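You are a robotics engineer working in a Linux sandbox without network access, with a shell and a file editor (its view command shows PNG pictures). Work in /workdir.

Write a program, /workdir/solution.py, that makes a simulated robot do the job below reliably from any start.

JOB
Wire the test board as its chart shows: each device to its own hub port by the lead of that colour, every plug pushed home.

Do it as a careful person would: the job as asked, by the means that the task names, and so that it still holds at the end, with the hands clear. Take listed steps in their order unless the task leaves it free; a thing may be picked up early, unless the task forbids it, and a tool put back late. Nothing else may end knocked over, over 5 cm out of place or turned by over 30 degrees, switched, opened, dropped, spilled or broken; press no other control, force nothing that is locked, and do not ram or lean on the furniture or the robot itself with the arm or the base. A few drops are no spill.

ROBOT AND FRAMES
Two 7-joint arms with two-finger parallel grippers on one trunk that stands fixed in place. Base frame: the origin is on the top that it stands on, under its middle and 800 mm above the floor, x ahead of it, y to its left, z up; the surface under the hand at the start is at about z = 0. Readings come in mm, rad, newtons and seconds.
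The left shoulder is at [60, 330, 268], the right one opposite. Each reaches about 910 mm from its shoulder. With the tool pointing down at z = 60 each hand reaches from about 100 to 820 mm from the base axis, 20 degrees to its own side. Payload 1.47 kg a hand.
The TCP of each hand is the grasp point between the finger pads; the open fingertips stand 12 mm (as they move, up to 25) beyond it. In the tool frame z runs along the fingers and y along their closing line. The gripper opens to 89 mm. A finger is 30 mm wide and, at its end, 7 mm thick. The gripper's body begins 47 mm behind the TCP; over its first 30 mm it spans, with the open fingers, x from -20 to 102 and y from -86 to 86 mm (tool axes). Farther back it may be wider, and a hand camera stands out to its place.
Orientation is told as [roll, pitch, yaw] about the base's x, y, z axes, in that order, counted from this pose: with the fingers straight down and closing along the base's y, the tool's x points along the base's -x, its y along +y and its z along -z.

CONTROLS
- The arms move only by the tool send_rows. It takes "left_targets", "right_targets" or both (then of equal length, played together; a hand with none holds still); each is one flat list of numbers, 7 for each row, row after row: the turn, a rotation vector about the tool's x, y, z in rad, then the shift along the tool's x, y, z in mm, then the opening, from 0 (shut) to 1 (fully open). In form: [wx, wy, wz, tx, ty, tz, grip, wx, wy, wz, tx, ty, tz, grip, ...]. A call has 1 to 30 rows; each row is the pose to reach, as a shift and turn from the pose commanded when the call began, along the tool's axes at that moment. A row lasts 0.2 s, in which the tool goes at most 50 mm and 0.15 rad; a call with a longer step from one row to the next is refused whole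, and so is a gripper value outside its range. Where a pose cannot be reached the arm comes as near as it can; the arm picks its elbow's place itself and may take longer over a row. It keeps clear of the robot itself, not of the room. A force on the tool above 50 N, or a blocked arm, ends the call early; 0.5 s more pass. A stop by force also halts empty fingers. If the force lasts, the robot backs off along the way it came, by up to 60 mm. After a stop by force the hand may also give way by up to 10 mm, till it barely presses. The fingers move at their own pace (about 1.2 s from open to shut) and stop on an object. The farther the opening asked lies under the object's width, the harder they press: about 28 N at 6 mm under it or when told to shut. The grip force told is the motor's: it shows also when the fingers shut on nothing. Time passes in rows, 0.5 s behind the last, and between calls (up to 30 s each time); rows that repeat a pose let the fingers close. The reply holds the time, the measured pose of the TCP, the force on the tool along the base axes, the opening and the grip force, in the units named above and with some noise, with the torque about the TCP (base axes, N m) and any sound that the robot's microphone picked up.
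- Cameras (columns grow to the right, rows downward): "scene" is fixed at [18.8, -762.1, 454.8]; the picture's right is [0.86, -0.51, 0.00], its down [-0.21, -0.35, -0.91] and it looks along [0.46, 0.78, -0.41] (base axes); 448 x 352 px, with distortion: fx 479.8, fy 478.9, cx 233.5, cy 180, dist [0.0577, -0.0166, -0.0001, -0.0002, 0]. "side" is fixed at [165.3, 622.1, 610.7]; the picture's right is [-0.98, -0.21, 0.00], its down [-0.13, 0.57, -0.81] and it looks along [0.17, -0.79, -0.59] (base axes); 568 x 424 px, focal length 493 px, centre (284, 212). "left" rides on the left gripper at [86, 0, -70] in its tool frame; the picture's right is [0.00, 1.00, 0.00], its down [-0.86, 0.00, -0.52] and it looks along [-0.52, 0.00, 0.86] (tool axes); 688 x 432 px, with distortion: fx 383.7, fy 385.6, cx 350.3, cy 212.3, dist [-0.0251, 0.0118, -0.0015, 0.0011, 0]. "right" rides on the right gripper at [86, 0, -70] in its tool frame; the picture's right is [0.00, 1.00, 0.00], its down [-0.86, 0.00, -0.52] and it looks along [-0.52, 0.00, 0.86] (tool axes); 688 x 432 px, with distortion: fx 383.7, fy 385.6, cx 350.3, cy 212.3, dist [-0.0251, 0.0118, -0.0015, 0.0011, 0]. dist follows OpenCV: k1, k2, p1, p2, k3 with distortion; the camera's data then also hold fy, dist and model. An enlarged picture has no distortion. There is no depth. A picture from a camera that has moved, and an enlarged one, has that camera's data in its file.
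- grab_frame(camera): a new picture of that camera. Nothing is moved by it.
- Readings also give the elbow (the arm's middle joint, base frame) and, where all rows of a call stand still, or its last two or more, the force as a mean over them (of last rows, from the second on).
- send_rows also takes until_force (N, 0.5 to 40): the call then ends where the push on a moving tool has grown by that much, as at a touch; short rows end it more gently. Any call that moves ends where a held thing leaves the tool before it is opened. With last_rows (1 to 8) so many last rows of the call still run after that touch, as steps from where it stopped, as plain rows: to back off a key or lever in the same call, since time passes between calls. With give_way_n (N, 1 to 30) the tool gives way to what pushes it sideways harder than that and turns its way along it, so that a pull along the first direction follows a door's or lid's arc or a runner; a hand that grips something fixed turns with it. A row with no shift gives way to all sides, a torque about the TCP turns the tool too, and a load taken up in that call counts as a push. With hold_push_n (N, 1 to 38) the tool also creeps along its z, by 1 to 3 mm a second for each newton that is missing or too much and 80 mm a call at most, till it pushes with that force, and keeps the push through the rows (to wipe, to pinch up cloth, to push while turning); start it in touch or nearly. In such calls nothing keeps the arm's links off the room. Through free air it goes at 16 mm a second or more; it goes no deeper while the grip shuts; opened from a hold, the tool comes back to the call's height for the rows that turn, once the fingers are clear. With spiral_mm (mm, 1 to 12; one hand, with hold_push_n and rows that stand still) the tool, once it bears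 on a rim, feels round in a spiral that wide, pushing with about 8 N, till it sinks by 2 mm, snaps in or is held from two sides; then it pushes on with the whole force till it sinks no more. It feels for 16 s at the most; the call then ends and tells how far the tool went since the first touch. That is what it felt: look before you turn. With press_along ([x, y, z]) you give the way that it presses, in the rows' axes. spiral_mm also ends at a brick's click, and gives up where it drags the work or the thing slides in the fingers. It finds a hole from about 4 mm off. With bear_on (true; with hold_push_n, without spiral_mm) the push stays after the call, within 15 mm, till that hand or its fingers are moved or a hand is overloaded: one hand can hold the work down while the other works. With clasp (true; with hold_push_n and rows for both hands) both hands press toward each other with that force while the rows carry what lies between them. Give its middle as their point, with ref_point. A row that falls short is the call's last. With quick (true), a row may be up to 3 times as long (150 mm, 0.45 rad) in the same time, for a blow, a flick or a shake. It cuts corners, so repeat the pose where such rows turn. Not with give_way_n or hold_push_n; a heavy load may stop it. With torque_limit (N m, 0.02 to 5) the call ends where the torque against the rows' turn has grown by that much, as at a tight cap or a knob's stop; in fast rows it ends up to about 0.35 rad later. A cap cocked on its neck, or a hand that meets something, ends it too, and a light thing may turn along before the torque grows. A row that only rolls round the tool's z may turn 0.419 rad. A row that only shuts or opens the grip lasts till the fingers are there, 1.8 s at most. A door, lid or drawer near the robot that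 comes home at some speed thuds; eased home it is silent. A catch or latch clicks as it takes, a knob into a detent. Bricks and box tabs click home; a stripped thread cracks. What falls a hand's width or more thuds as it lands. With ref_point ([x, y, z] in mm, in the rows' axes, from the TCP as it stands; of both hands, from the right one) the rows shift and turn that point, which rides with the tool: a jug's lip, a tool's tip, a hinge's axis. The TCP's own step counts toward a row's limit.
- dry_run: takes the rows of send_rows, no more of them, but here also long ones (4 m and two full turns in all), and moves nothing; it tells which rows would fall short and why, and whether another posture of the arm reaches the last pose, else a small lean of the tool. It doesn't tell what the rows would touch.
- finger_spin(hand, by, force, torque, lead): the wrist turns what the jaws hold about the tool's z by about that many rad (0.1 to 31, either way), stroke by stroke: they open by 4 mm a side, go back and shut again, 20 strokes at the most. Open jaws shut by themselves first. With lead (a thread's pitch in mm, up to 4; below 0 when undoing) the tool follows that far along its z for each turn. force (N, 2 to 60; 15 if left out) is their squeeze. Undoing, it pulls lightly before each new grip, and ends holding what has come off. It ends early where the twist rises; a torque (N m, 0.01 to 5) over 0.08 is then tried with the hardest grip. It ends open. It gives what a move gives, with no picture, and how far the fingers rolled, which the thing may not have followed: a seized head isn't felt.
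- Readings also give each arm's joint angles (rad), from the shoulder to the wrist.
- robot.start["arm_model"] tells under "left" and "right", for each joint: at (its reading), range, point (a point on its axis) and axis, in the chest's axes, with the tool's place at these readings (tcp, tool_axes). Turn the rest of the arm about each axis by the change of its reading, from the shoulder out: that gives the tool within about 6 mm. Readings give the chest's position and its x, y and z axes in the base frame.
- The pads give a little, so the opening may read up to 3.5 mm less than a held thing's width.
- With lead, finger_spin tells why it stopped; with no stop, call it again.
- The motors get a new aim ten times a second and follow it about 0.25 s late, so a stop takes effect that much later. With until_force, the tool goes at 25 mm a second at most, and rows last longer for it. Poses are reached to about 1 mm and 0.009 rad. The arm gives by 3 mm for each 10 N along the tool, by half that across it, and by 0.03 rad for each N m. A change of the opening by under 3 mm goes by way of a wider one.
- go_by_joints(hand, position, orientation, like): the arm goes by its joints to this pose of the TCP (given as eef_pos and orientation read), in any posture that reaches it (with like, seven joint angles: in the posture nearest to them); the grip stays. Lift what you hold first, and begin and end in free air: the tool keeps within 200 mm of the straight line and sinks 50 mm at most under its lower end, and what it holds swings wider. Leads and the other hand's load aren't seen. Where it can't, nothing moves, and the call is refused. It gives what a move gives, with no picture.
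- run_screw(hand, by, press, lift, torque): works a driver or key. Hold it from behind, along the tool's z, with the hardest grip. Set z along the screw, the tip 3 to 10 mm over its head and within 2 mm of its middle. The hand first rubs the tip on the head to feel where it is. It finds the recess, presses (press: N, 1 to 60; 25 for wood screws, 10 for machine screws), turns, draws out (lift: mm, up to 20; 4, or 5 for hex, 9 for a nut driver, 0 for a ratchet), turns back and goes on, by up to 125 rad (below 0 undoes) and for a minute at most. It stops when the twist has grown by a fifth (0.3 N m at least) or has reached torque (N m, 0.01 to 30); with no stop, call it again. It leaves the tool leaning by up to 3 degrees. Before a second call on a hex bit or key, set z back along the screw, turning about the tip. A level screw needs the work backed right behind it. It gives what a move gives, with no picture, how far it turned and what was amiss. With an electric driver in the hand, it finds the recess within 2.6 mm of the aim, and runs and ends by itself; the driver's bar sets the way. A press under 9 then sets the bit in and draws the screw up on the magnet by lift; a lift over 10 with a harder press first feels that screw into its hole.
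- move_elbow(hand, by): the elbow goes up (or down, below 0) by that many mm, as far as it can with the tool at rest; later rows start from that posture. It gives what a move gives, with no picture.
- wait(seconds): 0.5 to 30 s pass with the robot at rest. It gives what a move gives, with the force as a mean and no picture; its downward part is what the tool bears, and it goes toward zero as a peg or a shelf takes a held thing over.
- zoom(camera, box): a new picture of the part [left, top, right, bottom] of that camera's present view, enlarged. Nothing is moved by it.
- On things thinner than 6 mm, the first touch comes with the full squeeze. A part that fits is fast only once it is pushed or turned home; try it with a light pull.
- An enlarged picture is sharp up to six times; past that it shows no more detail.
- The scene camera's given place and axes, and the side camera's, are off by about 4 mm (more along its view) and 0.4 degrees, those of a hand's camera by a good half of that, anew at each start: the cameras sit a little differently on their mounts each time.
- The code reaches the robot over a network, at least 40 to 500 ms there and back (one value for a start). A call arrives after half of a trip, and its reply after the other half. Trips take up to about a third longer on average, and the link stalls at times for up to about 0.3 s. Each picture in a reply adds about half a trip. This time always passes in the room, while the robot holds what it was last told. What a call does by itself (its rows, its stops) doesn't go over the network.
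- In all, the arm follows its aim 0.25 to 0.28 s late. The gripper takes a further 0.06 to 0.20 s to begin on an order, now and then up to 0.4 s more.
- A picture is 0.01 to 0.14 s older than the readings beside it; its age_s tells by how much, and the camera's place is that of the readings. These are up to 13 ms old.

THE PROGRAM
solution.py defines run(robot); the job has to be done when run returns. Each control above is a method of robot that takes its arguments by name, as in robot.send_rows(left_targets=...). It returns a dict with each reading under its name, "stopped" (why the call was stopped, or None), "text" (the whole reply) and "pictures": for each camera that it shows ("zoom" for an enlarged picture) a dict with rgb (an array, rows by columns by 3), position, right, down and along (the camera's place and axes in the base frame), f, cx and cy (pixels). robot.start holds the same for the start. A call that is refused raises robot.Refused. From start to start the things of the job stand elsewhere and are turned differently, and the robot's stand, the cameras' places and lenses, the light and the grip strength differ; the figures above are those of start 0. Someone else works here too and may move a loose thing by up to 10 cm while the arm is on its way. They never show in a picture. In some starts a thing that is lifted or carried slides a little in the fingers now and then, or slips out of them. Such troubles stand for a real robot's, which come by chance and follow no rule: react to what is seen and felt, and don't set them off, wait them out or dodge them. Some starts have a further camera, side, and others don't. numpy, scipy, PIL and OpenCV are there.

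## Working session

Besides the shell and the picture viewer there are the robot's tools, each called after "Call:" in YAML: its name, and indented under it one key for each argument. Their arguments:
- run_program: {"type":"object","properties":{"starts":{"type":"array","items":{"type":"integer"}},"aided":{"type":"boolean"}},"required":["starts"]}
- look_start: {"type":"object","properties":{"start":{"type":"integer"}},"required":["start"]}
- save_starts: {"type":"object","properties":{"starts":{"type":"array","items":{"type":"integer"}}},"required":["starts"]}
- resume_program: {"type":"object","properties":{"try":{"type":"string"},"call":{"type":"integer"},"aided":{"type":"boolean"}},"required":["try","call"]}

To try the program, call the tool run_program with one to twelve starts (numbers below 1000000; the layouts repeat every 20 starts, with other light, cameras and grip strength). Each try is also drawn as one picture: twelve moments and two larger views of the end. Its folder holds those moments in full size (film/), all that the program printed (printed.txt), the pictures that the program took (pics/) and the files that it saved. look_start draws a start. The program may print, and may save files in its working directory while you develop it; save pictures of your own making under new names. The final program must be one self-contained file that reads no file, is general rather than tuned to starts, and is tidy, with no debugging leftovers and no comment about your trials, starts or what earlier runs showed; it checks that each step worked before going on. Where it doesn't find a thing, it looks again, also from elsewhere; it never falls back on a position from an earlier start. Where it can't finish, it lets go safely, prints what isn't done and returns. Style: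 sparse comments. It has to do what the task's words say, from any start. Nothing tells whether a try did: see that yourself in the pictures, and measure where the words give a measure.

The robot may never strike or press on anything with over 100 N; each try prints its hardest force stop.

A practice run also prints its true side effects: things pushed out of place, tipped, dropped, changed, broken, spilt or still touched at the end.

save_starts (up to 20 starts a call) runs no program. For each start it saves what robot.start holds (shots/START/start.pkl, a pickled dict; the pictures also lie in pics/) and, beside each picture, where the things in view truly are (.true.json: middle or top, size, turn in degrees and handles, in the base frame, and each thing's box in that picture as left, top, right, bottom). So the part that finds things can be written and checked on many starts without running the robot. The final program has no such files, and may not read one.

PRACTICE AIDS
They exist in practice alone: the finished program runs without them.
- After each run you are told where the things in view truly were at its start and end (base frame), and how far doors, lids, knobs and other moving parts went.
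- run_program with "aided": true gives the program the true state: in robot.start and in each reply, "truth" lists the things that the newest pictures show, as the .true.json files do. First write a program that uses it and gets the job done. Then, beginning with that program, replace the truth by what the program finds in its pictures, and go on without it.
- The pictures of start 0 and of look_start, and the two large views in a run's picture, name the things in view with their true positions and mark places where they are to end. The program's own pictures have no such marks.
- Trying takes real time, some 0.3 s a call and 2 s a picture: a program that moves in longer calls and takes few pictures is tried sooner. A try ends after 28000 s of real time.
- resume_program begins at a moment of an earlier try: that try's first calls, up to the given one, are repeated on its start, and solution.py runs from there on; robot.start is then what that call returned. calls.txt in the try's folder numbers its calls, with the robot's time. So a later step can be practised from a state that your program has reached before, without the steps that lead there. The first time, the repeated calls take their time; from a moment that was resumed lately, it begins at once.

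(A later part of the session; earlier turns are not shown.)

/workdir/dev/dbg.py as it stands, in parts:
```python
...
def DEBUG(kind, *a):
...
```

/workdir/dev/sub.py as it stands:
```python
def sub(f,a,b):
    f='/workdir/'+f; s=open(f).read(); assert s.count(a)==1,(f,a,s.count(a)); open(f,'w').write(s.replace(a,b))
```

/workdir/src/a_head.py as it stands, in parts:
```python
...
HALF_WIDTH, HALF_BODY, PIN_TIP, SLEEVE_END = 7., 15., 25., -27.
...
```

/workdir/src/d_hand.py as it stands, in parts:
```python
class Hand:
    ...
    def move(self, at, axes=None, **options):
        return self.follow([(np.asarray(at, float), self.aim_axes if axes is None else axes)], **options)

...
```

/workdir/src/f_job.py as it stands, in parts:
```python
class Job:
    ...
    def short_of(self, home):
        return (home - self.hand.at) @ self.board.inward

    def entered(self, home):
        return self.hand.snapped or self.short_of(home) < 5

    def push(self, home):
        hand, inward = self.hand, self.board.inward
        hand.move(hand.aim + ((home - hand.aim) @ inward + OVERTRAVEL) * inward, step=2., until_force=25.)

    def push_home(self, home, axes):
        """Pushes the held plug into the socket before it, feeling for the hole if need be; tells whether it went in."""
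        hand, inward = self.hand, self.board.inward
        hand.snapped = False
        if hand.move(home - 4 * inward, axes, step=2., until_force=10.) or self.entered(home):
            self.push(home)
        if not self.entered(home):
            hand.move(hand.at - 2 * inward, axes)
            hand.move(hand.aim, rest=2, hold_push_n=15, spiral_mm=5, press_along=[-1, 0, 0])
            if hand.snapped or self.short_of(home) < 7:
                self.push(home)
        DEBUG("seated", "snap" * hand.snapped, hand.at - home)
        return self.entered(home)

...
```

```bash
cd /workdir; cat src/a_head.py src/d_hand.py; cat dev/build.py
```

```text
"""Wires the test board as its chart shows.

The right hand finds the sockets, calibrates its camera on them and reads the chart. Then it wires lead by
lead: it lifts the lead clear by one plug, lays the other end on a free spot, and pushes both plugs home.
Lengths are in mm, angles in rad.
"""
import collections
import itertools

import cv2
import numpy as np
from scipy import ndimage
from scipy.optimize import least_squares, linear_sum_assignment
from scipy.spatial import cKDTree
from scipy.spatial.transform import Rotation

UP = np.array([0., 0., 1.])
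TOOL_DOWN = np.diag([-1., 1., -1.])
CAMERA_AT = np.array([86., 0., -70.])
CAMERA_TILT = 0.544
RIGHT_SHOULDER, LEFT_SHOULDER = np.array([60., -330., 268.]), np.array([60., 330., 268.])
FULL_OPENING = 89.
FINGERTIP = 25.
COLOURS = ("red", "yellow", "green", "blue")

# A plug, along its axis from the middle of its body.
HALF_WIDTH, HALF_BODY, PIN_TIP, SLEEVE_END = 7., 15., 25., -27.
LEAD_LENGTH, CABLE_RADIUS = 410., 2.2
GRIP_DEPTH = 1.5
HOLE_RADIUS, RING_RADIUS, USUAL_SOCKET_HEIGHT, DEVICE_HEIGHT = 3.3, 8.5, 40., 90.

LEFT_PARKED, RIGHT_HOME = np.array([300., 420., 420.]), np.array([300., -150., 390.])
RIGHT_POSTURE = [1., -.5, 0., 2.1, .1, 1.65, -2.2]
KEEP_OFF = ((LEFT_SHOULDER, 235.), (RIGHT_SHOULDER, 190.), (np.zeros(3), 185.))

# Places of the camera before the sockets: gap, side, height, the side that it looks toward, and its lift.
BOARD_STATIONS = ((170, 150, 330, 130, -.12), (165, 160, 250, 160, .08), (185, 170, 190, 30, .08), (215, 0, 180, 0, .2),
                  (185, -130, 190, -20, .08), (165, -130, 250, -150, .08), (165, -100, 330, -100, -.12))
SURVEY_STATIONS = ((175, -170, .27), (235, 0, .15), (175, 170, .27))
SURVEY_SHIFTS = ((0, 0), (-30, 55), (25, -55))

HOVER, CARRY = 95., 100.
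# The arm is springy, so a push aims this far beyond home.
OVERTRAVEL = 11.
# Room that a waiting plug needs beside a wired lead, and how far out the two plugs of a waiting lead are laid.
ARC_MARGIN, ASIDE = 35., (100., 50.)
# How much may lie in the way of the fingers, from a clean grasp to a last resort.
TOLERANCES = (5, 40, 150)

# Heights of a held plug with how far it has gone back (and across), as its lead is peeled off and laid down.
HANGING_HEIGHT, HANGING_OFFSET = 525., 64.
PEEL = ((40, 10, 0), (80, 32, 0), (120, 62, 15), (160, 90, 50), (200, 110, 100), (260, 110, 130), (330, 90, 130))
LAY = ((HANGING_HEIGHT, -15), (475, -15), (425, 40), (330, 135), (240, 230))


class Trouble(Exception):
    """The job can't go on."""


class Mishap(Exception):
    """A step failed; the job goes on from a new look."""


def tool_axes(roll=0., pitch=0., yaw=0.):
    return Rotation.from_euler("xyz", [roll, pitch, yaw]).as_matrix() @ TOOL_DOWN


def heading(yaw):
    return np.array([np.cos(yaw), np.sin(yaw), 0.])


def wrap(angle):
    return (angle + np.pi) % (2 * np.pi) - np.pi


def turn(axes, goal_axes):
    return Rotation.from_matrix(axes.T @ goal_axes).as_rotvec()


class View:
    """A hand camera's picture; `mount` is the shift and turn of the camera against its given place."""

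    def __init__(self, picture, tool_at, tool, mount=np.zeros(6)):
        self.picture, self.tool_at, self.tool = picture, tool_at, tool
        self.rgb = np.ascontiguousarray(picture["rgb"][..., :3])
        u, _, vt = np.linalg.svd(np.array([picture["right"], picture["down"], picture["along"]], float))
        self.axes = u @ vt @ Rotation.from_rotvec(tool @ mount[3:]).as_matrix().T
        self.at = np.asarray(picture["position"], float) + tool @ mount[:3]
        self.focal = np.array([picture["f"], picture.get("fy", picture["f"])], float)
        self.centre = np.array([picture["cx"], picture["cy"]], float)
        self.dist = np.array(picture.get("dist", np.zeros(5)), float)

    def remounted(self, mount):
        return View(self.picture, self.tool_at, self.tool, mount)

    def project(self, points):
        q = (np.asarray(points, float) - self.at) @ self.axes.T
        depth = np.maximum(q[..., 2], 1.)
        x, y = np.clip(q[..., 0] / depth, -2, 2), np.clip(q[..., 1] / depth, -2, 2)
        k1, k2, p1, p2, k3 = self.dist
        r = x * x + y * y
        gain = 1 + r * (k1 + r * (k2 + r * k3))
        bent = [x * gain + 2 * p1 * x * y + p2 * (r + 2 * x * x), y * gain + 2 * p2 * x * y + p1 * (r + 2 * y * y)]
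        return np.stack(bent, -1) * self.focal + self.centre

    def rays(self, pixels):
        flat = (np.asarray(pixels, float).reshape(-1, 1, 2) - self.centre) / self.focal
        flat = cv2.undistortPoints(flat, np.eye(3), self.dist).reshape(-1, 2)
        return np.c_[flat, np.ones(len(flat))] @ self.axes

    def at_height(self, pixels, z):
        rays = self.rays(pixels)
        return self.at + rays * ((z - self.at[2]) / rays[:, 2:])

    def sees(self, points, margin=0.):
        pixels = self.project(points)
        size = np.array(self.rgb.shape[1::-1]) - 1.
        return np.all((pixels >= margin) & (pixels <= size - margin), -1)

    def sample(self, points, image=None):
        """The picture, or an image of its size, at a 2D array of points in space."""
        pixels = self.project(points).astype(np.float32)
        return cv2.remap(self.rgb if image is None else image, pixels[..., 0], pixels[..., 1], cv2.INTER_LINEAR)

    def detail(self, point, yaw):
        """Pixels to the square mm on an upright face at that point."""
        way = point - self.at
        return self.focal.prod() * (way @ heading(yaw)) / np.linalg.norm(way) ** 3


def upright_plane(middle, yaw, half_width, below, above, step):
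    """Points of an upright plane that faces against `yaw`, laid out as one sees it from the front."""
    right = np.arange(-half_width, half_width + step / 2, step)
    up = np.arange(above, -below - step / 2, -step)
    return middle - right[None, :, None] * heading(yaw + np.pi / 2) + up[:, None, None] * UP


def brightness(rgb):
    return rgb.astype(np.float32) @ np.array([.35, .5, .15], np.float32)


def peaks(score, least, spacing):
    rows, cols = np.nonzero((score == ndimage.maximum_filter(score, spacing)) & (score > least))
    order = np.argsort(-score[rows, cols])
    return rows[order], cols[order]



class Hand:
    """One arm. Rows count from the commanded pose, which is tracked here and drawn toward the measured one."""

    def __init__(self, robot, side):
        self.robot, self.side, self.reading = robot, side, robot.start
        self.aim, self.aim_axes, self.opening = self.at, self.axes, min(self.width, FULL_OPENING)
        self.mount, self.snapped, self.popped = np.zeros(6), False, False

    @property
    def at(self):
        return np.array(self.reading[self.side + "_eef_pos"], float)

    @property
    def axes(self):
        return tool_axes(*self.reading[self.side + "_orientation"])

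    @property
    def yaw(self):
        return self.reading[self.side + "_orientation"][2]

    @property
    def tips(self):
        return self.at + FINGERTIP * self.axes[:, 2]

    @property
    def width(self):
        return float(self.reading[self.side + "_grip_width"])

    @property
    def force(self):
        return np.linalg.norm(self.reading[self.side + "_wrist_force"])

    @property
    def joints(self):
        return np.array(self.reading[self.side + "_joint angles"], float)

    def listen(self, reply):
        """Notes whether a plug was heard to snap in or to pop out."""
        sounds = "".join(line for line in reply["text"].splitlines() if line.startswith("heard"))
        self.snapped |= "snap" in sounds
        self.popped |= "pop" in sounds
        return reply

    def trust_reading(self, share=1.):
        self.aim = self.aim + share * (self.at - self.aim)
        self.aim_axes = self.aim_axes @ Rotation.from_rotvec(share * turn(self.aim_axes, self.axes)).as_matrix()

    def targets(self, poses):
        rows = [np.r_[turn(self.aim_axes, axes), (at - self.aim) @ self.aim_axes, self.opening / FULL_OPENING]
                for at, axes in poses]
        return {self.side + "_targets": np.concatenate(rows).tolist()}

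    def steps(self, path, step, angle):
        poses, (at, axes) = [], (self.aim, self.aim_axes)
        for goal, goal_axes in path:
            rotation = turn(axes, goal_axes)
            count = int(max(1, np.ceil(np.linalg.norm(goal - at) / step), np.ceil(np.linalg.norm(rotation) / angle)))
            poses += [(at + share * (goal - at), axes @ Rotation.from_rotvec(share * rotation).as_matrix())
                      for share in np.arange(1, count + 1) / count]
            at, axes = poses[-1]
        return poses

    def reaches(self, path):
        reply = self.listen(self.robot.dry_run(**self.targets(self.steps(path, 100., .3)[-30:])))
        return "fall short" not in reply["text"]

    def follow(self, path, step=45., rest=0, opening=None, **options):
        """Goes through the poses of the path and tells whether it got to the end."""
        self.opening = self.opening if opening is None else opening
        poses = self.steps(path, step, .13)
        poses += poses[-1:] * rest
        for first in range(0, len(poses), 30):
            rows = poses[first:first + 30]
            self.reading = self.listen(self.robot.send_rows(**self.targets(rows), **options))
            self.aim, self.aim_axes = rows[-1]
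            DEBUG("move", self, options)
            if self.reading["stopped"] or "hold_push_n" in options or "out of reach" in self.reading["text"]:
                self.trust_reading()
                return False
        if self.force < 3:
            self.trust_reading(.5)
        return True

    def move(self, at, axes=None, **options):
        return self.follow([(np.asarray(at, float), self.aim_axes if axes is None else axes)], **options)

    def grip(self, opening):
        self.move(self.aim, opening=opening)

    def take_posture(self, joints):
        try:
            self.reading = self.listen(self.robot.go_by_joints(hand=self.side, position=self.at.tolist(), like=joints,
                                                               orientation=self.reading[self.side + "_orientation"]))
        except self.robot.Refused:
            return
        self.trust_reading()
        DEBUG("posture", self.joints)

    def picture(self):
        reply = self.listen(self.robot.grab_frame(camera=self.side))
        DEBUG("picture", self, reply)
        return View(reply["pictures"][self.side], self.at, self.axes, self.mount)

    def look(self, camera_at, target, lift=0.):
        """A picture from that place, with the target `lift` below its middle."""
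        way = target - camera_at
        axes = tool_axes(0., CAMERA_TILT - np.arctan2(np.hypot(*way[:2]), -way[2]) - lift, np.arctan2(way[1], way[0]))
        self.move(camera_at - axes @ CAMERA_AT, axes, rest=2)
        return self.picture()
import sys,glob,re
# build.py final | dev [tail]
src=''.join(open(f).read() for f in sorted(glob.glob('/workdir/src/*.py')))
if sys.argv[1]=='final':
    src=''.join(l for l in src.splitlines(True) if not l.strip().startswith('DEBUG('))
else:
    src+=open('/workdir/dev/dbg.py').read()+open('/workdir/dev/draw.py').read()
    for f in sys.argv[2:]: src+='\n\n'+open(f).read()
compile(src,'solution','exec')
open('/workdir/solution.py','w').write(src); print(len(src.splitlines()),'lines')
```

```bash
cd /workdir; ls runs | tail; cat dev/sum.sh; cat dev/dbg.py; ls runs/$(ls runs | tail -1) | head
```

```text
025_start409
025_start412
025_start413
025_start416
025_start417
025_start418
025_start419
025_start422
025_start430
025_start439
for d in "$@"; do echo "== $d $(tail -1 $d/calls.txt | cut -d' ' -f1,2) $(cat $d/printed.txt | head -1 | cut -c1-60)"; grep -E "STEP|MISHAP|landing|Traceback" $d/log.txt | python3 -c "
import sys,re
o=[]
for l in sys.stdin:
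    l=l.strip()
    l=re.sub(r\"\(('\w+',? ?)+\)\",lambda m:''.join(w[0] for w in re.findall(r'\w+',m.group(0))),l)
    l=re.sub(r'\[ *(-?[\d.]+) +(-?[\d.]+) +(-?[\d.]+) *\]',lambda m:'(%d,%d%s)'%(float(m[1]),float(m[2]),'' if float(m[3])==7 else ',z%d'%float(m[3])),l)
    o.append(l.replace('STEP ','').replace('second','2nd').replace('first','1st').replace('landing','L'))
print('; '.join(o))"; done


import time as _time, pickle as _pickle
np.set_printoptions(suppress=True, precision=2, linewidth=220)
_LOG = open('log.txt', 'a', buffering=1) if __name__ != '__main__' else None
_STATE = {'truth': None, 'n': 0}
def LOG(*a):
    print(*a, file=_LOG)
def DEBUG(kind, *a):
    if kind == 'move':
        h, o = a; r = h.reading
        extra = [l for l in r['text'].split('\n') if not l.startswith(('left', 'right_', 'chest', 't:', 'truth', 'right joints allow'))]
        LOG('   mv', r['t'], h.side[0], h.aim.round(1), 'rpy', np.array(r[h.side + '_orientation']), 'err', (h.at - h.aim).round(1), (turn(h.aim_axes, h.axes) * 1000).round(),
            'F', np.array(r[h.side+'_wrist_force']), 'w', h.width, o or '', [e[:200] for e in extra] or '')
    elif kind == 'picture':
        h, r = a; t = r.get('truth')
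        _STATE['truth'] = t['things'] if isinstance(t, dict) else t
        _STATE['n'] += 1
        LOG('   pic', _STATE['n'], r.get('t'), np.array(h.reading['right_joint angles']), 'cpu %.1f' % _time.process_time())
        _pickle.dump(dict(at=h.at, axes=h.axes, mount=h.mount, width=h.width, truth=_STATE['truth']), open('pic%03d.pkl' % _STATE['n'], 'wb'))
    elif kind == 'table':
        T = a[0]
        cv2.imwrite('table%03d.png' % _STATE['n'], draw_table(T, 1)[..., ::-1])
        looks, T.looks = T.looks, None
        _pickle.dump(dict(plugs=[vars(p) for c in T.loose.values() for p in c], seated={k:vars(p) for k,p in T.seated.items()}, cables=T.cables, things=T.things, sockets=T.board.sockets), open('table%03d.pkl' % _STATE['n'], 'wb'))
        T.looks = looks
        LOG('table', _STATE['n'], ' | '.join('%s@%s' % (plugerr(p), p.at[:2].round()) for c in T.loose.values() for p in c), 'things', [t.round() for t in T.things][:4])
    elif kind == 'close':
        LOG('close', plugerr(a[0]), '->', plugerr(a[1]))
    else:
        LOG(kind, *a)
def plugerr(p):
    ts = [t for t in _STATE['truth'] or [] if t['name'] == p.colour + ' plug']
    if not ts: return '%s %.2f' % (p.colour[0], p.match)
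    t = min(ts, key=lambda t: np.linalg.norm(p.at - t['centre']))
    return '%s %.2f %s %.0f' % (p.colour[0], p.match, np.round(p.point(-1) - t['centre']).astype(int), np.degrees(wrap(p.yaw - np.radians(t['yaw'] + 90))))

calls.txt
film
film.png
log.txt
pic001.pkl
pic002.pkl
pic003.pkl
pic004.pkl
pic005.pkl
pic006.pkl
```

```bash
cd /workdir; grep -h -B4 -A3 "spiral_mm" runs/025_*/log.txt | cut -c1-330 | head -90
```

```text
   mv 179.4 r [ 411.6 -236.4   64.1] rpy [ 0. -0. -0.] err [-0.2 -0.1 -0.3] [ 0. -1.  1.] F [ 0.4 -0.2 -0.6] w 14.1 {'until_force': 4.0} 
   mv 180.8 r [ 417.6 -236.4   64.1] rpy [-0. -0. -0.] err [-0.5  0.1 -0.2] [ 2. -2.  0.] F [-0.1  0.2 -0.7] w 14.1  
   mv 182.9 r [ 431.6 -236.4   64.1] rpy [ 0. -0.  0.] err [-4.5  1.  -0.4] [-2. -2. -4.] F [ 0.8  3.6 -1.3] w 14.1 {'until_force': 10.0} ["stopped in row 8 (right hand): the force on the tool changed by as much as was asked; the commanded pose now lies on the row's line, as far along as the tool got"]
   mv 183.8 r [ 425.1 -235.4   63.7] rpy [ 0.    0.01 -0.01] err [ 0.1 -1.6  0. ] [-0.  5.  7.] F [-0.2  0.8 -1. ] w 14.1  
   mv 187.9 r [ 425.2 -236.2   63.7] rpy [0.01 0.07 0.  ] err [12.2  0.6  1.3] [-14.  66.  -4.] F [-1.1  0.1  0.3] w 14.1 {'hold_push_n': 15, 'spiral_mm': 5, 'press_along': [-1, 0, 0]} ['the right tool went since the first touch: [6.7, -0.2, 1.0]', 'heard: snap', 'stopped in row 3 (right hand): it sank and bears again, or is hel
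   mv 189.8 r [ 446.6 -235.6   65. ] rpy [0.01 0.07 0.  ] err [-9.   0.  -0.2] [ 2.  4. -2.] F [-0.1 -1.1 -0.2] w 14.1 {'until_force': 25.0} ["stopped in row 5 (right hand): the force on the tool changed by as much as was asked; the commanded pose now lies on the row's line, as far along as the tool got"]
seated snap [2.03 0.79 0.71]
   mv 190.8 r [ 437.6 -235.6   64.8] rpy [0.01 0.07 0.  ] err [0. 0. 0.] [-0. -0.  1.] F [-1.3 -0.8  0.2] w 14.1  
--
   mv 196.9 r [ 411.  -335.7   64.2] rpy [-0. -0.  0.] err [ 0.4 -1.8  0.2] [ 3. -2. -0.] F [ 0.9 -0.3 -0.6] w 13.9 {'until_force': 4.0} 
   mv 198.4 r [ 417.  -335.7   64.2] rpy [-0. -0.  0.] err [-0.9 -0.4 -0.1] [ 1. -1. -0.] F [ 0.6 -0.3 -0.4] w 13.9  
   mv 201.2 r [ 431.  -335.7   64.2] rpy [0.   0.   0.01] err [-1.8  0.4  0.4] [-2.  4. -7.] F [ 0.8  1.  -1.7] w 13.9 {'until_force': 10.0} ["stopped in row 8 (right hand): the force on the tool changed by as much as was asked; the commanded pose now lies on the row's line, as far along as the tool got"]
   mv 202.2 r [ 427.2 -335.3   64.6] rpy [-0.   -0.   -0.01] err [-1.3  0.1 -0.4] [ 3. -2.  5.] F [0.7 2.6 0.2] w 13.9  
   mv 206.7 r [ 426.6 -335.2   64.4] rpy [-0.02  0.02 -0.  ] err [11.8  0.6 -0.9] [16. 25. -1.] F [  1.3  -0.3 -13.9] w 13.9 {'hold_push_n': 15, 'spiral_mm': 5, 'press_along': [-1, 0, 0]} ['the right tool went since the first touch: [9.7, 0.3, -0.9]', 'heard: snap', 'stops so far: 1, the hardest at 54 N', 'stopped in row 3 (righ
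   mv 208.2 r [ 446.  -334.6   63.5] rpy [-0.02  0.03 -0.  ] err [-7.5  0.   0.1] [ 4.  4. -0.] F [-5.  -0.4  3.7] w 13.9 {'until_force': 25.0} ['stops so far: 1, the hardest at 54 N', "stopped in row 3 (right hand): the force on the tool changed by as much as was asked; the commanded pose now lies on the row's line, as far alon
seated snap [ 3.55  1.14 -0.55]
   mv 209.2 r [ 438.5 -334.6   63.6] rpy [-0.02  0.03 -0.  ] err [0. 0. 0.] [0. 0. 0.] F [-4.8  0.1  3.6] w 13.9  ['stops so far: 1, the hardest at 54 N']
--
   mv 198.7 r [ 410.2 -284.9   64.1] rpy [-0.    0.   -0.01] err [-0.1  0.  -0.6] [3. 0. 6.] F [ 0.9 -0.7 -0.4] w 13.9 {'until_force': 4.0} 
   mv 200.2 r [ 416.2 -284.9   64.1] rpy [-0.    0.   -0.01] err [-0.4  0.1  0.2] [1. 0. 3.] F [ 0.3 -0.2 -0.7] w 13.9  
   mv 202.6 r [ 430.2 -284.9   64.1] rpy [-0. -0.  0.] err [-2.3 -0.1 -0.2] [ 4. -2. -1.] F [ 2.4 -1.1  0.2] w 13.9 {'until_force': 10.0} ["stopped in row 8 (right hand): the force on the tool changed by as much as was asked; the commanded pose now lies on the row's line, as far along as the tool got"]
   mv 203.5 r [ 425.9 -285.    63.9] rpy [0.01 0.   0.  ] err [-0.2 -0.2  0. ] [-9. -0.  1.] F [0.6 0.3 0.4] w 13.9  
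   mv 213.7 r [ 425.8 -285.1   63.9] rpy [0.02 0.02 0.  ] err [ 5.8 -0.6  0.7] [-15.  16.   1.] F [-2.8 -3.2 -6.8] w 13.9 {'hold_push_n': 15, 'spiral_mm': 5, 'press_along': [-1, 0, 0]} ['right hand out of reach, approached as far as the arm can: row 3 (row 3: joint 7 at its end (1 is at the shoulder); short by 0.0 mm and 0.0 rad
   mv 216.0 r [ 445.2 -285.7   64.6] rpy [ 0.01  0.01 -0.  ] err [-11.6   0.4   1.4] [ 4. -2.  3.] F [ 3.6 -1.3 -7. ] w 13.9 {'until_force': 25.0} ['heard: snap', "stopped in row 4 (right hand): the force on the tool changed by as much as was asked; the commanded pose now lies on the row's line, as far along as the tool got"]
seated snap [-0.64 -0.4   1.88]
   mv 216.9 r [ 433.6 -285.3   66. ] rpy [0.02 0.01 0.  ] err [-0.1 -0.3  0. ] [-8. -2. -5.] F [  5.2  -2.5 -13.2] w 13.9  
--
   mv 392.3 r [411.  -79.2  63.5] rpy [ 0.   -0.01 -0.  ] err [0.4 0.  0.1] [-2. -5.  1.] F [-0.5 -0.4 -0.3] w 14.2 {'until_force': 4.0} 
   mv 393.5 r [417.  -79.2  63.5] rpy [ 0.   -0.01 -0.  ] err [ 0.5 -0.2 -0.4] [-1. -3.  1.] F [ 0.  -0.5  0.1] w 14.2  
   mv 395.6 r [431.  -79.2  63.5] rpy [-0.    0.01 -0.  ] err [-4.4  0.2 -0.4] [2. 5. 2.] F [ 0.5  0.7 -2.9] w 14.2 {'until_force': 10.0} ["stopped in row 7 (right hand): the force on the tool changed by as much as was asked; the commanded pose now lies on the row's line, as far along as the tool got"]
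   mv 396.4 r [424.6 -79.   63.1] rpy [ 0. -0. -0.] err [0.5 0.8 1. ] [-2. -4.  2.] F [-0.7  0.1  0.3] w 14.2  
   mv 400.1 r [424.9 -78.6  63.6] rpy [-0.01  0.06  0.  ] err [11.9 -0.6  0.5] [ 8. 60. -4.] F [-0.6 -0.5  1. ] w 14.2 {'hold_push_n': 15, 'spiral_mm': 5, 'press_along': [-1, 0, 0]} ['the right tool went since the first touch: [7.6, 0.1, 1.4]', 'heard: snap', 'stopped in row 3 (right hand): it sank and bears again, or is held fr
   mv 401.7 r [446.  -79.2  64.1] rpy [-0.01  0.07  0.01] err [-8.9  0.1  0.3] [ 7. 15. -2.] F [-17.6  -3.8   7.5] w 14.2 {'until_force': 25.0} 
seated snap [2.06 0.11 0.95]
   mv 402.6 r [437.1 -79.1  64.4] rpy [-0.01  0.06  0.01] err [-0.3 -0.2 -0.3] [-2.  2. -4.] F [-0.9  0.9 -0.2] w 14.2  
--
   mv 336.8 r [410.9  -2.7  64.1] rpy [-0.  0.  0.] err [0.2 0.3 0.3] [ 2. -0. -4.] F [ 0.7 -0.3 -0.1] w 14.1 {'until_force': 4.0} 
   mv 338.1 r [416.9  -2.7  64.1] rpy [-0.  0.  0.] err [-1.8 -0.4  0.3] [ 1. -0. -2.] F [-0.1  0.5 -0.5] w 14.1  
   mv 340.8 r [430.9  -2.7  64.1] rpy [-0.01  0.   -0.  ] err [-1.5 -0.2 -0.5] [9. 4. 1.] F [-2.  -1.8 -0.1] w 14.1 {'until_force': 10.0} ["stopped in row 8 (right hand): the force on the tool changed by as much as was asked; the commanded pose now lies on the row's line, as far along as the tool got"]
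   mv 341.6 r [427.4  -2.9  63.6] rpy [ 0.01 -0.01 -0.01] err [ 1.6 -0.2 -0.4] [-7. -9.  5.] F [ 3.7 -1.4 -0.4] w 14.1  
   mv 352.7 r [427.4  -2.9  63.6] rpy [0.05 0.04 0.05] err [ 7.7 -2.7  2. ] [-53.  36. -46.] F [-0.7 -0.7 -0.7] w 14.1 {'hold_push_n': 15, 'spiral_mm': 5, 'press_along': [-1, 0, 0]} ['the right tool went since the first touch: [5.8, -2.7, 2.2]', 'heard: snap', 'stopped in row 3 (right hand): it sank and bears again, or is held f
   mv 354.6 r [445.9  -5.6  65.6] rpy [0.05 0.05 0.05] err [-10.3   0.2   0.3] [ 4. 16. -4.] F [-17.4  -4.1   6.3] w 14.1 {'until_force': 25.0} 
seated snap [ 0.66 -2.65  1.77]
   mv 355.5 r [435.6  -5.4  65.9] rpy [0.06 0.04 0.05] err [-0.4 -0.3 -0.4] [-6.  2. -1.] F [ 1.5  3.7 -1.2] w 14.1  
--
   mv 547.5 r [410.3   8.3  64.5] rpy [0. 0. 0.] err [-0.1  0.2  0.2] [-2.  0. -4.] F [ 0.3 -1.1 -0.4] w 14.1 {'until_force': 4.0} 
   mv 548.9 r [416.3   8.4  64.5] rpy [0. 0. 0.] err [-0.3 -0.6 -0. ] [-1.  0. -2.] F [ 0.3  0.  -0.5] w 14.1  
   mv 551.0 r [430.3   8.4  64.5] rpy [-0.  0.  0.] err [-4.   0.3 -0.6] [ 3.  3. -2.] F [0.1 1.2 0.1] w 14.1 {'until_force': 10.0} ["stopped in row 8 (right hand): the force on the tool changed by as much as was asked; the commanded pose now lies on the row's line, as far along as the tool got"]
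   mv 551.8 r [424.3   8.7  63.9] rpy [ 0.   -0.   -0.01] err [-0.7 -0.7 -0.5] [-1. -4.  7.] F [-0.2  0.8 -0.3] w 14.1  
   mv 555.5 r [424.    8.3  63.6] rpy [-0.02  0.04 -0.  ] err [11.4  1.   0.9] [20. 41. -3.] F [-1.2 -0.5 -0.8] w 14.1 {'hold_push_n': 15, 'spiral_mm': 5, 'press_along': [-1, 0, 0]} ['the right tool went since the first touch: [7.3, 0.4, 0.8]', 'heard: snap', 'stopped in row 3 (right hand): it sank and bears again, or is held fr
   mv 557.1 r [445.3   9.3  64.6] rpy [-0.03  0.05  0.  ] err [-9.6  0.2  0.2] [ 9. 12. -3.] F [-17.7  -4.3   8.2] w 14.1 {'until_force': 25.0} 
seated snap [1.36 1.15 0.27]
   mv 557.8 r [435.7   9.5  64.8] rpy [-0.02  0.04 -0.  ] err [-0.3 -0.1 -0.2] [ 2. -1.  1.] F [ 0.3  0.2 -1.2] w 14.1  
```

```bash
cd /workdir; rm -rf dev/src_v6; cp -r src dev/src_v6; python3 - <<'E'
exec(open('/workdir/dev/sub.py').read())
sub('src/f_job.py','''        if hand.move(home - 4 * inward, axes, step=2., until_force=10.) or self.entered(home):
            self.push(home)
''','''        hand.move(home - 4 * inward, axes, step=2., until_force=14.)
        DEBUG("mouth", round(self.short_of(home), 1), round(hand.force, 1))
        if hand.snapped or self.short_of(home) < PIN_TIP - HALF_BODY - .5:
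            self.push(home)
''')
E
python3 dev/build.py dev; sed -n '/def push_home/,/return self.entered/p' src/f_job.py
```

```text
1297 lines
    def push_home(self, home, axes):
        """Pushes the held plug into the socket before it, feeling for the hole if need be; tells whether it went in."""
        hand, inward = self.hand, self.board.inward
        hand.snapped = False
        hand.move(home - 4 * inward, axes, step=2., until_force=14.)
        DEBUG("mouth", round(self.short_of(home), 1), round(hand.force, 1))
        if hand.snapped or self.short_of(home) < PIN_TIP - HALF_BODY - .5:
            self.push(home)
        if not self.entered(home):
            hand.move(hand.at - 2 * inward, axes)
            hand.move(hand.aim, rest=2, hold_push_n=15, spiral_mm=5, press_along=[-1, 0, 0])
            if hand.snapped or self.short_of(home) < 7:
                self.push(home)
        DEBUG("seated", "snap" * hand.snapped, hand.at - home)
        return self.entered(home)
```

Call:
run_program:
  starts: [500,501,502,503,505,507,510,513,514,516,518,519]

```text
start 500: the program ran to its end; ended at 618 s after 239 calls; force stops 0; side effects: none; picture: runs/026_start500/film.png
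truly, at the start (base frame, mm): green lead middle [210.0, 193.0, 3.0]; green plug middle [338.0, 163.0, 7.0], turned -118.0 degrees; green plug middle [308.0, 106.0, 7.0], turned -118.0 degrees; red lead middle [212.0, -13.0, 5.0]; red plug middle [334.0, 17.0, 7.0], turned -95.0 degrees; red plug middle [342.0, -48.0, 7.0], turned -90.0 degrees; blue lead middle [238.0, -72.0, 3.0]; blue plug middle [365.0, -91.0, 7.0], turned -117.0 degrees; blue plug middle [342.0, -155.0, 7.0], turned -111.0 degrees; yellow lead middle [266.0, -226.0, 3.0]; yellow plug middle [396.0, -213.0, 7.0], turned -98.0 degrees; yellow plug middle [387.0, -277.0, 7.0], turned -98.0 degrees; blue chip capsule middle [162.0, 215.0, 6.0], turned 180.0 degrees
truly, at the end (base frame, mm): green lead middle [330.0, 12.0, 28.0]; green plug middle [438.0, -79.0, 39.0], turned -90.0 degrees; green plug middle [439.0, 80.0, 40.0], turned 5.0 degrees; red lead middle [322.0, -103.0, 20.0]; red plug middle [439.0, -3.0, 40.0], turned -90.0 degrees; red plug middle [439.0, -200.0, 40.0], turned -64.0 degrees; blue lead middle [319.0, -202.0, 18.0]; blue plug middle [439.0, -117.0, 40.0], turned -90.0 degrees; blue plug middle [438.0, -285.0, 39.0], turned -90.0 degrees; yellow lead middle [324.0, 52.0, 21.0]; yellow plug middle [439.0, 165.0, 40.0], turned -90.0 degrees; yellow plug middle [439.0, -41.0, 40.0], turned -90.0 degrees; carrier leaflet middle [449.0, 520.0, 133.0], turned -90.0 degrees; red funnel insert middle [230.0, 445.0, 14.0], turned 180.0 degrees; numbered carrier body middle [168.0, 442.0, 15.0], turned -160.0 degrees; ribbed carrier foot middle [197.0, 510.0, 9.0], turned 180.0 degrees
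All four leads are wired as the chart shows, every plug pushed home.

start 501: the program ran to its end; ended at 623 s after 239 calls; force stops 0; side effects: none; picture: runs/026_start501/film.png
truly, at the start (base frame, mm): green lead middle [272.0, 147.0, 3.0]; green plug middle [395.0, 191.0, 7.0], turned -84.0 degrees; green plug middle [401.0, 127.0, 7.0], turned -84.0 degrees; red lead middle [224.0, -32.0, 3.0]; red plug middle [331.0, 43.0, 7.0], turned -69.0 degrees; red plug middle [354.0, -16.0, 7.0], turned -69.0 degrees; blue lead middle [216.0, -133.0, 3.0]; blue plug middle [345.0, -114.0, 7.0], turned -96.0 degrees; blue plug middle [339.0, -178.0, 7.0], turned -96.0 degrees; yellow lead middle [221.0, -325.0, 3.0]; yellow plug middle [329.0, -251.0, 7.0], turned -69.0 degrees; yellow plug middle [351.0, -311.0, 7.0], turned -69.0 degrees; blue chip capsule middle [162.0, 215.0, 6.0], turned 180.0 degrees; brass ballast ring middle [172.0, 265.0, 6.0], turned 180.0 degrees
truly, at the end (base frame, mm): green lead middle [329.0, 11.0, 28.0]; green plug middle [438.0, -79.0, 39.0], turned -90.0 degrees; green plug middle [439.0, 80.0, 40.0], turned -41.0 degrees; red lead middle [321.0, -101.0, 19.0]; red plug middle [439.0, -3.0, 40.0], turned -90.0 degrees; red plug middle [438.0, -200.0, 39.0], turned -90.0 degrees; blue lead middle [319.0, -201.0, 17.0]; blue plug middle [439.0, -117.0, 40.0], turned -90.0 degrees; blue plug middle [438.0, -285.0, 40.0], turned -90.0 degrees; yellow lead middle [323.0, 52.0, 21.0]; yellow plug middle [439.0, 165.0, 40.0], turned -90.0 degrees; yellow plug middle [438.0, -41.0, 39.0], turned -90.0 degrees; carrier leaflet middle [449.0, 520.0, 133.0], turned -90.0 degrees; red funnel insert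 middle [230.0, 445.0, 14.0], turned 180.0 degrees; numbered carrier body middle [168.0, 442.0, 15.0], turned -160.0 degrees; ribbed carrier foot middle [197.0, 510.0, 9.0], turned 180.0 degrees
All four leads are wired as the chart shows, every plug pushed home.

start 502: the program ran to its end; ended at 608 s after 240 calls; force stops 0; side effects: none; picture: runs/026_start502/film.png
truly, at the start (base frame, mm): green lead middle [236.0, 179.0, 3.0]; green plug middle [362.0, 143.0, 7.0], turned -120.0 degrees; green plug middle [330.0, 88.0, 7.0], turned -120.0 degrees; red lead middle [215.0, 0.0, 3.0]; red plug middle [345.0, 18.0, 7.0], turned -96.0 degrees; red plug middle [338.0, -45.0, 7.0], turned -96.0 degrees; blue lead middle [279.0, -129.0, 3.0]; blue plug middle [404.0, -95.0, 7.0], turned -89.0 degrees; blue plug middle [406.0, -159.0, 7.0], turned -89.0 degrees; yellow lead middle [194.0, -312.0, 3.0]; yellow plug middle [294.0, -228.0, 7.0], turned -64.0 degrees; yellow plug middle [322.0, -286.0, 7.0], turned -64.0 degrees; blue chip capsule middle [162.0, 215.0, 6.0], turned -180.0 degrees
truly, at the end (base frame, mm): green lead middle [329.0, 11.0, 29.0]; green plug middle [439.0, -79.0, 40.0], turned -90.0 degrees; green plug middle [439.0, 80.0, 40.0], turned -128.0 degrees; red lead middle [322.0, -102.0, 20.0]; red plug middle [439.0, -3.0, 40.0], turned -90.0 degrees; red plug middle [439.0, -200.0, 40.0], turned -90.0 degrees; blue lead middle [320.0, -201.0, 18.0]; blue plug middle [439.0, -117.0, 40.0], turned -90.0 degrees; blue plug middle [439.0, -285.0, 40.0], turned -90.0 degrees; yellow lead middle [324.0, 51.0, 22.0]; yellow plug middle [439.0, 165.0, 40.0], turned -90.0 degrees; yellow plug middle [439.0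, -41.0, 40.0], turned -90.0 degrees; carrier leaflet middle [449.0, 520.0, 133.0], turned -90.0 degrees
All four leads are wired as the chart shows, every plug pushed home.

start 503: the program ran to its end; ended at 624 s after 241 calls; force stops 0; side effects: none; picture: runs/026_start503/film.png
truly, at the start (base frame, mm): green lead middle [137.0, 50.0, 4.0]; green plug middle [261.0, 84.0, 8.0], turned -90.0 degrees; green plug middle [265.0, 20.0, 7.0], turned -89.0 degrees; red lead middle [266.0, 71.0, 3.0]; red plug middle [391.0, 110.0, 7.0], turned -87.0 degrees; red plug middle [395.0, 46.0, 7.0], turned -87.0 degrees; blue lead middle [222.0, -174.0, 3.0]; blue plug middle [306.0, -74.0, 7.0], turned -54.0 degrees; blue plug middle [344.0, -126.0, 7.0], turned -54.0 degrees; yellow lead middle [187.0, -310.0, 3.0]; yellow plug middle [282.0, -220.0, 7.0], turned -60.0 degrees; yellow plug middle [313.0, -276.0, 7.0], turned -60.0 degrees
truly, at the end (base frame, mm): green lead middle [330.0, 11.0, 28.0]; green plug middle [439.0, -79.0, 40.0], turned -90.0 degrees; green plug middle [439.0, 80.0, 40.0], turned -69.0 degrees; red lead middle [322.0, -102.0, 19.0]; red plug middle [439.0, -3.0, 40.0], turned -90.0 degrees; red plug middle [438.0, -200.0, 39.0], turned -90.0 degrees; blue lead middle [320.0, -201.0, 17.0]; blue plug middle [439.0, -117.0, 40.0], turned -90.0 degrees; blue plug middle [439.0, -285.0, 40.0], turned -90.0 degrees; yellow lead middle [324.0, 51.0, 21.0]; yellow plug middle [439.0, 165.0, 40.0], turned -90.0 degrees; yellow plug middle [439.0, -41.0, 40.0], turned -90.0 degrees; carrier leaflet middle [449.0, 520.0, 133.0], turned -90.0 degrees
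All four leads are wired as the chart shows, every plug pushed home.

start 505: the program ran to its end; ended at 594 s after 237 calls; force stops 0; side effects: none; picture: runs/026_start505/film.png
truly, at the start (base frame, mm): green lead middle [273.0, 91.0, 4.0]; green plug middle [369.0, 180.0, 7.0], turned -63.0 degrees; green plug middle [399.0, 123.0, 7.0], turned -61.0 degrees; red lead middle [261.0, 51.0, 4.0]; red plug middle [391.0, 64.0, 8.0], turned -100.0 degrees; red plug middle [381.0, 0.0, 7.0], turned -97.0 degrees; blue lead middle [227.0, -78.0, 3.0]; blue plug middle [357.0, -93.0, 7.0], turned -111.0 degrees; blue plug middle [334.0, -153.0, 7.0], turned -111.0 degrees; yellow lead middle [188.0, -228.0, 3.0]; yellow plug middle [317.0, -212.0, 7.0], turned -97.0 degrees; yellow plug middle [309.0, -276.0, 7.0], turned -97.0 degrees
truly, at the end (base frame, mm): green lead middle [318.0, 4.0, 21.0]; green plug middle [439.0, 80.0, 40.0], turned -90.0 degrees; green plug middle [439.0, -79.0, 40.0], turned 29.0 degrees; red lead middle [322.0, -101.0, 19.0]; red plug middle [439.0, -3.0, 40.0], turned -90.0 degrees; red plug middle [439.0, -200.0, 40.0], turned -90.0 degrees; blue lead middle [319.0, -201.0, 17.0]; blue plug middle [439.0, -117.0, 40.0], turned -90.0 degrees; blue plug middle [439.0, -285.0, 40.0], turned -90.0 degrees; yellow lead middle [322.0, 59.0, 24.0]; yellow plug middle [439.0, 165.0, 40.0], turned -90.0 degrees; yellow plug middle [439.0, -41.0, 40.0], turned -90.0 degrees; carrier leaflet middle [449.0, 520.0, 133.0], turned -90.0 degrees
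All four leads are wired as the chart shows, every plug pushed home.

start 507: the program ran to its end; ended at 620 s after 239 calls; force stops 0; side effects: none; picture: runs/026_start507/film.png
truly, at the start (base frame, mm): green lead middle [238.0, 78.0, 3.0]; green plug middle [341.0, 158.0, 7.0], turned -66.0 degrees; green plug middle [367.0, 99.0, 7.0], turned -66.0 degrees; red lead middle [259.0, -12.0, 3.0]; red plug middle [384.0, 28.0, 7.0], turned -87.0 degrees; red plug middle [388.0, -36.0, 7.0], turned -87.0 degrees; blue lead middle [235.0, -119.0, 3.0]; blue plug middle [359.0, -79.0, 7.0], turned -86.0 degrees; blue plug middle [363.0, -143.0, 7.0], turned -86.0 degrees; yellow lead middle [179.0, -217.0, 3.0]; yellow plug middle [309.0, -227.0, 7.0], turned -109.0 degrees; yellow plug middle [289.0, -288.0, 7.0], turned -109.0 degrees; blue chip capsule middle [162.0, 215.0, 6.0], turned -180.0 degrees; brass ballast ring middle [172.0, 265.0, 6.0], turned 180.0 degrees
truly, at the end (base frame, mm): green lead middle [318.0, 0.0, 19.0]; green plug middle [439.0, 80.0, 40.0], turned -90.0 degrees; green plug middle [439.0, -79.0, 40.0], turned -90.0 degrees; red lead middle [322.0, -102.0, 19.0]; red plug middle [439.0, -3.0, 40.0], turned -90.0 degrees; red plug middle [439.0, -200.0, 40.0], turned -90.0 degrees; blue lead middle [320.0, -201.0, 17.0]; blue plug middle [439.0, -117.0, 40.0], turned -90.0 degrees; blue plug middle [439.0, -285.0, 40.0], turned -90.0 degrees; yellow lead middle [323.0, 60.0, 22.0]; yellow plug middle [439.0, 165.0, 40.0], turned -90.0 degrees; yellow plug middle [439.0, -41.0, 40.0], turned -90.0 degrees; carrier leaflet middle [449.0, 520.0, 133.0], turned -90.0 degrees; red funnel insert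 middle [230.0, 445.0, 14.0], turned 180.0 degrees
All four leads are wired as the chart shows, every plug pushed home.

start 510: the program ran to its end; ended at 640 s after 239 calls; force stops 0; side effects: none; picture: runs/026_start510/film.png
truly, at the start (base frame, mm): green lead middle [201.0, 180.0, 3.0]; green plug middle [332.0, 186.0, 7.0], turned -102.0 degrees; green plug middle [319.0, 123.0, 7.0], turned -102.0 degrees; red lead middle [251.0, -23.0, 3.0]; red plug middle [378.0, 5.0, 7.0], turned -92.0 degrees; red plug middle [376.0, -59.0, 7.0], turned -92.0 degrees; blue lead middle [243.0, -137.0, 3.0]; blue plug middle [372.0, -121.0, 7.0], turned -97.0 degrees; blue plug middle [365.0, -184.0, 7.0], turned -97.0 degrees; yellow lead middle [232.0, -297.0, 3.0]; yellow plug middle [358.0, -266.0, 7.0], turned -90.0 degrees; yellow plug middle [358.0, -330.0, 7.0], turned -90.0 degrees; blue chip capsule middle [161.0, 210.0, 6.0], turned -176.0 degrees
truly, at the end (base frame, mm): green lead middle [329.0, 11.0, 29.0]; green plug middle [439.0, -79.0, 40.0], turned -90.0 degrees; green plug middle [439.0, 80.0, 40.0], turned -104.0 degrees; red lead middle [321.0, -102.0, 20.0]; red plug middle [439.0, -3.0, 40.0], turned -90.0 degrees; red plug middle [438.0, -200.0, 39.0], turned -90.0 degrees; blue lead middle [320.0, -201.0, 17.0]; blue plug middle [439.0, -117.0, 40.0], turned -90.0 degrees; blue plug middle [438.0, -285.0, 39.0], turned -90.0 degrees; yellow lead middle [324.0, 51.0, 22.0]; yellow plug middle [439.0, 165.0, 41.0], turned -90.0 degrees; yellow plug middle [439.0, -41.0, 40.0], turned -90.0 degrees; carrier leaflet middle [449.0, 520.0, 133.0], turned -90.0 degrees
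All four leads are wired as the chart shows, every plug pushed home.

start 513: the program ran to its end; ended at 639 s after 238 calls; force stops 0; side effects: none; picture: runs/026_start513/film.png
truly, at the start (base frame, mm): green lead middle [163.0, 73.0, 3.0]; green plug middle [280.0, 132.0, 7.0], turned -77.0 degrees; green plug middle [294.0, 69.0, 7.0], turned -77.0 degrees; red lead middle [297.0, 97.0, 6.0]; red plug middle [426.0, 87.0, 7.0], turned -109.0 degrees; red plug middle [405.0, 26.0, 7.0], turned -109.0 degrees; blue lead middle [204.0, -109.0, 4.0]; blue plug middle [345.0, -67.0, 7.0], turned -81.0 degrees; blue plug middle [311.0, -133.0, 7.0], turned -73.0 degrees; yellow lead middle [238.0, -194.0, 4.0]; yellow plug middle [351.0, -200.0, 7.0], turned -118.0 degrees; yellow plug middle [363.0, -267.0, 7.0], turned -112.0 degrees; brass ballast ring middle [172.0, 315.0, 6.0], turned 180.0 degrees
truly, at the end (base frame, mm): green lead middle [318.0, 51.0, 19.0]; green plug middle [439.0, 130.0, 40.0], turned -90.0 degrees; green plug middle [439.0, -29.0, 40.0], turned -90.0 degrees; red lead middle [321.0, -49.0, 19.0]; red plug middle [439.0, 47.0, 40.0], turned -90.0 degrees; red plug middle [438.0, -150.0, 40.0], turned -90.0 degrees; blue lead middle [319.0, -150.0, 18.0]; blue plug middle [438.0, -67.0, 40.0], turned -90.0 degrees; blue plug middle [438.0, -235.0, 40.0], turned -91.0 degrees; yellow lead middle [323.0, 108.0, 22.0]; yellow plug middle [439.0, 215.0, 40.0], turned -90.0 degrees; yellow plug middle [439.0, 9.0, 40.0], turned -90.0 degrees; carrier leaflet middle [449.0, 570.0, 133.0], turned -90.0 degrees; red funnel insert middle [230.0, 495.0, 14.0], turned 180.0 degrees; numbered carrier body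 middle [168.0, 492.0, 15.0], turned -160.0 degrees; brass ballast ring middle [172.0, 315.0, 6.0], turned 180.0 degrees
All four leads are wired as the chart shows, every plug pushed home.

start 514: the program ran to its end; ended at 679 s after 258 calls; force stops 0; side effects: none; picture: runs/026_start514/film.png
truly, at the start (base frame, mm): green lead middle [169.0, -29.0, 3.0]; green plug middle [288.0, 25.0, 7.0], turned -80.0 degrees; green plug middle [299.0, -39.0, 7.0], turned -80.0 degrees; red lead middle [269.0, -93.0, 3.0]; red plug middle [404.0, -88.0, 7.0], turned -115.0 degrees; red plug middle [377.0, -146.0, 7.0], turned -115.0 degrees; blue lead middle [197.0, -258.0, 4.0]; blue plug middle [309.0, -200.0, 7.0], turned -80.0 degrees; blue plug middle [335.0, -273.0, 7.0], turned -83.0 degrees; yellow lead middle [210.0, -301.0, 4.0]; yellow plug middle [334.0, -340.0, 7.0], turned -123.0 degrees; yellow plug middle [300.0, -394.0, 7.0], turned -119.0 degrees; blue chip capsule middle [162.0, 115.0, 6.0], turned 180.0 degrees
truly, at the end (base frame, mm): green lead middle [318.0, -99.0, 18.0]; green plug middle [439.0, -20.0, 40.0], turned -90.0 degrees; green plug middle [438.0, -179.0, 39.0], turned -90.0 degrees; red lead middle [323.0, -210.0, 17.0]; red plug middle [439.0, -103.0, 40.0], turned -90.0 degrees; red plug middle [438.0, -300.0, 39.0], turned -91.0 degrees; blue lead middle [319.0, -308.0, 20.0]; blue plug middle [439.0, -217.0, 40.0], turned -135.0 degrees; blue plug middle [439.0, -385.0, 40.0], turned -90.0 degrees; yellow lead middle [323.0, -42.0, 21.0]; yellow plug middle [439.0, 65.0, 40.0], turned -90.0 degrees; yellow plug middle [438.0, -141.0, 39.0], turned -90.0 degrees; carrier leaflet middle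 [449.0, 420.0, 133.0], turned -90.0 degrees; blue chip capsule middle [162.0, 115.0, 6.0], turned 180.0 degrees; brass ballast ring middle [172.0, 165.0, 6.0], turned 180.0 degrees; red funnel insert middle [230.0, 345.0, 14.0], turned 180.0 degrees
All four leads are wired as the chart shows, every plug pushed home.

start 516: the program ran to its end; ended at 669 s after 241 calls; force stops 0; side effects: none; picture: runs/026_start516/film.png
truly, at the start (base frame, mm): green lead middle [153.0, 46.0, 4.0]; green plug middle [277.0, 87.0, 7.0], turned -86.0 degrees; green plug middle [282.0, 22.0, 7.0], turned -86.0 degrees; red lead middle [284.0, 88.0, 3.0]; red plug middle [414.0, 74.0, 7.0], turned -110.0 degrees; red plug middle [392.0, 14.0, 7.0], turned -110.0 degrees; blue lead middle [225.0, -97.0, 3.0]; blue plug middle [355.0, -111.0, 7.0], turned -111.0 degrees; blue plug middle [332.0, -171.0, 7.0], turned -111.0 degrees; yellow lead middle [174.0, -302.0, 3.0]; yellow plug middle [300.0, -268.0, 7.0], turned -89.0 degrees; yellow plug middle [301.0, -332.0, 7.0], turned -89.0 degrees; blue chip capsule middle [162.0, 165.0, 6.0], turned 180.0 degrees; brass ballast ring middle [172.0, 215.0, 6.0], turned 180.0 degrees
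truly, at the end (base frame, mm): green lead middle [330.0, -39.0, 28.0]; green plug middle [439.0, -129.0, 40.0], turned -90.0 degrees; green plug middle [439.0, 30.0, 40.0], turned 32.0 degrees; red lead middle [321.0, -152.0, 18.0]; red plug middle [438.0, -53.0, 39.0], turned -90.0 degrees; red plug middle [438.0, -250.0, 39.0], turned -90.0 degrees; blue lead middle [319.0, -251.0, 16.0]; blue plug middle [439.0, -167.0, 40.0], turned -90.0 degrees; blue plug middle [438.0, -335.0, 39.0], turned -90.0 degrees; yellow lead middle [323.0, 2.0, 20.0]; yellow plug middle [439.0, 115.0, 40.0], turned -90.0 degrees; yellow plug middle [438.0, -91.0, 39.0], turned -90.0 degrees; carrier leaflet middle [449.0, 470.0, 133.0], turned -90.0 degrees; red funnel insert middle [230.0, 395.0, 14.0], turned 180.0 degrees; numbered carrier body middle [168.0, 392.0, 15.0], turned -160.0 degrees; ribbed carrier foot middle [197.0, 460.0, 9.0], turned 180.0 degrees
All four leads are wired as the chart shows, every plug pushed home.

start 518: the program ran to its end; ended at 607 s after 221 calls; force stops 0; side effects: none; picture: runs/026_start518/film.png
truly, at the start (base frame, mm): green lead middle [203.0, 159.0, 3.0]; green plug middle [334.0, 138.0, 7.0], turned -117.0 degrees; green plug middle [305.0, 80.0, 7.0], turned -117.0 degrees; red lead middle [272.0, 27.0, 3.0]; red plug middle [401.0, 12.0, 7.0], turned -111.0 degrees; red plug middle [379.0, -48.0, 7.0], turned -111.0 degrees; blue lead middle [268.0, -174.0, 4.0]; blue plug middle [381.0, -118.0, 7.0], turned -75.0 degrees; blue plug middle [398.0, -179.0, 7.0], turned -75.0 degrees; yellow lead middle [186.0, -175.0, 3.0]; yellow plug middle [316.0, -192.0, 7.0], turned -112.0 degrees;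 yellow plug middle [292.0, -252.0, 7.0], turned -112.0 degrees
truly, at the end (base frame, mm): green lead middle [329.0, 11.0, 28.0]; green plug middle [439.0, -79.0, 40.0], turned -90.0 degrees; green plug middle [439.0, 80.0, 40.0], turned -154.0 degrees; red lead middle [322.0, -100.0, 19.0]; red plug middle [439.0, -3.0, 40.0], turned -90.0 degrees; red plug middle [439.0, -200.0, 40.0], turned -90.0 degrees; blue lead middle [320.0, -199.0, 17.0]; blue plug middle [439.0, -117.0, 40.0], turned -90.0 degrees; blue plug middle [439.0, -285.0, 40.0], turned -90.0 degrees; yellow lead middle [324.0, 52.0, 20.0]; yellow plug middle [439.0, 165.0, 40.0], turned -90.0 degrees; yellow plug middle [439.0, -41.0, 40.0], turned -90.0 degrees; carrier leaflet middle [449.0, 520.0, 133.0], turned -90.0 degrees; red funnel insert middle [230.0, 445.0, 14.0], turned 180.0 degrees; numbered carrier body middle [168.0, 442.0, 15.0], turned -160.0 degrees; ribbed carrier foot middle [197.0, 510.0, 9.0], turned -180.0 degrees
All four leads are wired as the chart shows, every plug pushed home.

start 519: the program ran to its end; ended at 695 s after 238 calls; force stops 0; side effects: none; picture: runs/026_start519/film.png
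truly, at the start (base frame, mm): green lead middle [185.0, 246.0, 3.0]; green plug middle [312.0, 213.0, 7.0], turned -119.0 degrees; green plug middle [281.0, 157.0, 7.0], turned -119.0 degrees; red lead middle [272.0, 55.0, 3.0]; red plug middle [383.0, 124.0, 7.0], turned -72.0 degrees; red plug middle [402.0, 64.0, 7.0], turned -72.0 degrees; blue lead middle [236.0, -43.0, 3.0]; blue plug middle [359.0, 0.0, 7.0], turned -85.0 degrees; blue plug middle [365.0, -64.0, 7.0], turned -85.0 degrees; yellow lead middle [213.0, -171.0, 3.0]; yellow plug middle [343.0, -174.0, 7.0], turned -105.0 degrees; yellow plug middle [326.0, -235.0, 7.0], turned -105.0 degrees; blue chip capsule middle [162.0, 265.0, 6.0], turned 180.0 degrees; brass ballast ring middle [172.0, 315.0, 6.0], turned 180.0 degrees
truly, at the end (base frame, mm): green lead middle [329.0, 61.0, 28.0]; green plug middle [439.0, -29.0, 40.0], turned -90.0 degrees; green plug middle [439.0, 130.0, 40.0], turned -40.0 degrees; red lead middle [321.0, -52.0, 19.0]; red plug middle [439.0, 47.0, 40.0], turned -90.0 degrees; red plug middle [438.0, -150.0, 39.0], turned -90.0 degrees; blue lead middle [319.0, -150.0, 17.0]; blue plug middle [439.0, -67.0, 40.0], turned -90.0 degrees; blue plug middle [438.0, -235.0, 39.0], turned -90.0 degrees; yellow lead middle [323.0, 102.0, 21.0]; yellow plug middle [439.0, 215.0, 40.0], turned -90.0 degrees; yellow plug middle [438.0, 9.0, 39.0], turned -90.0 degrees; carrier leaflet middle [449.0, 570.0, 133.0], turned -90.0 degrees; brass ballast ring middle [172.0, 315.0, 6.0], turned 180.0 degrees
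All four leads are wired as the chart shows, every plug pushed home.
```

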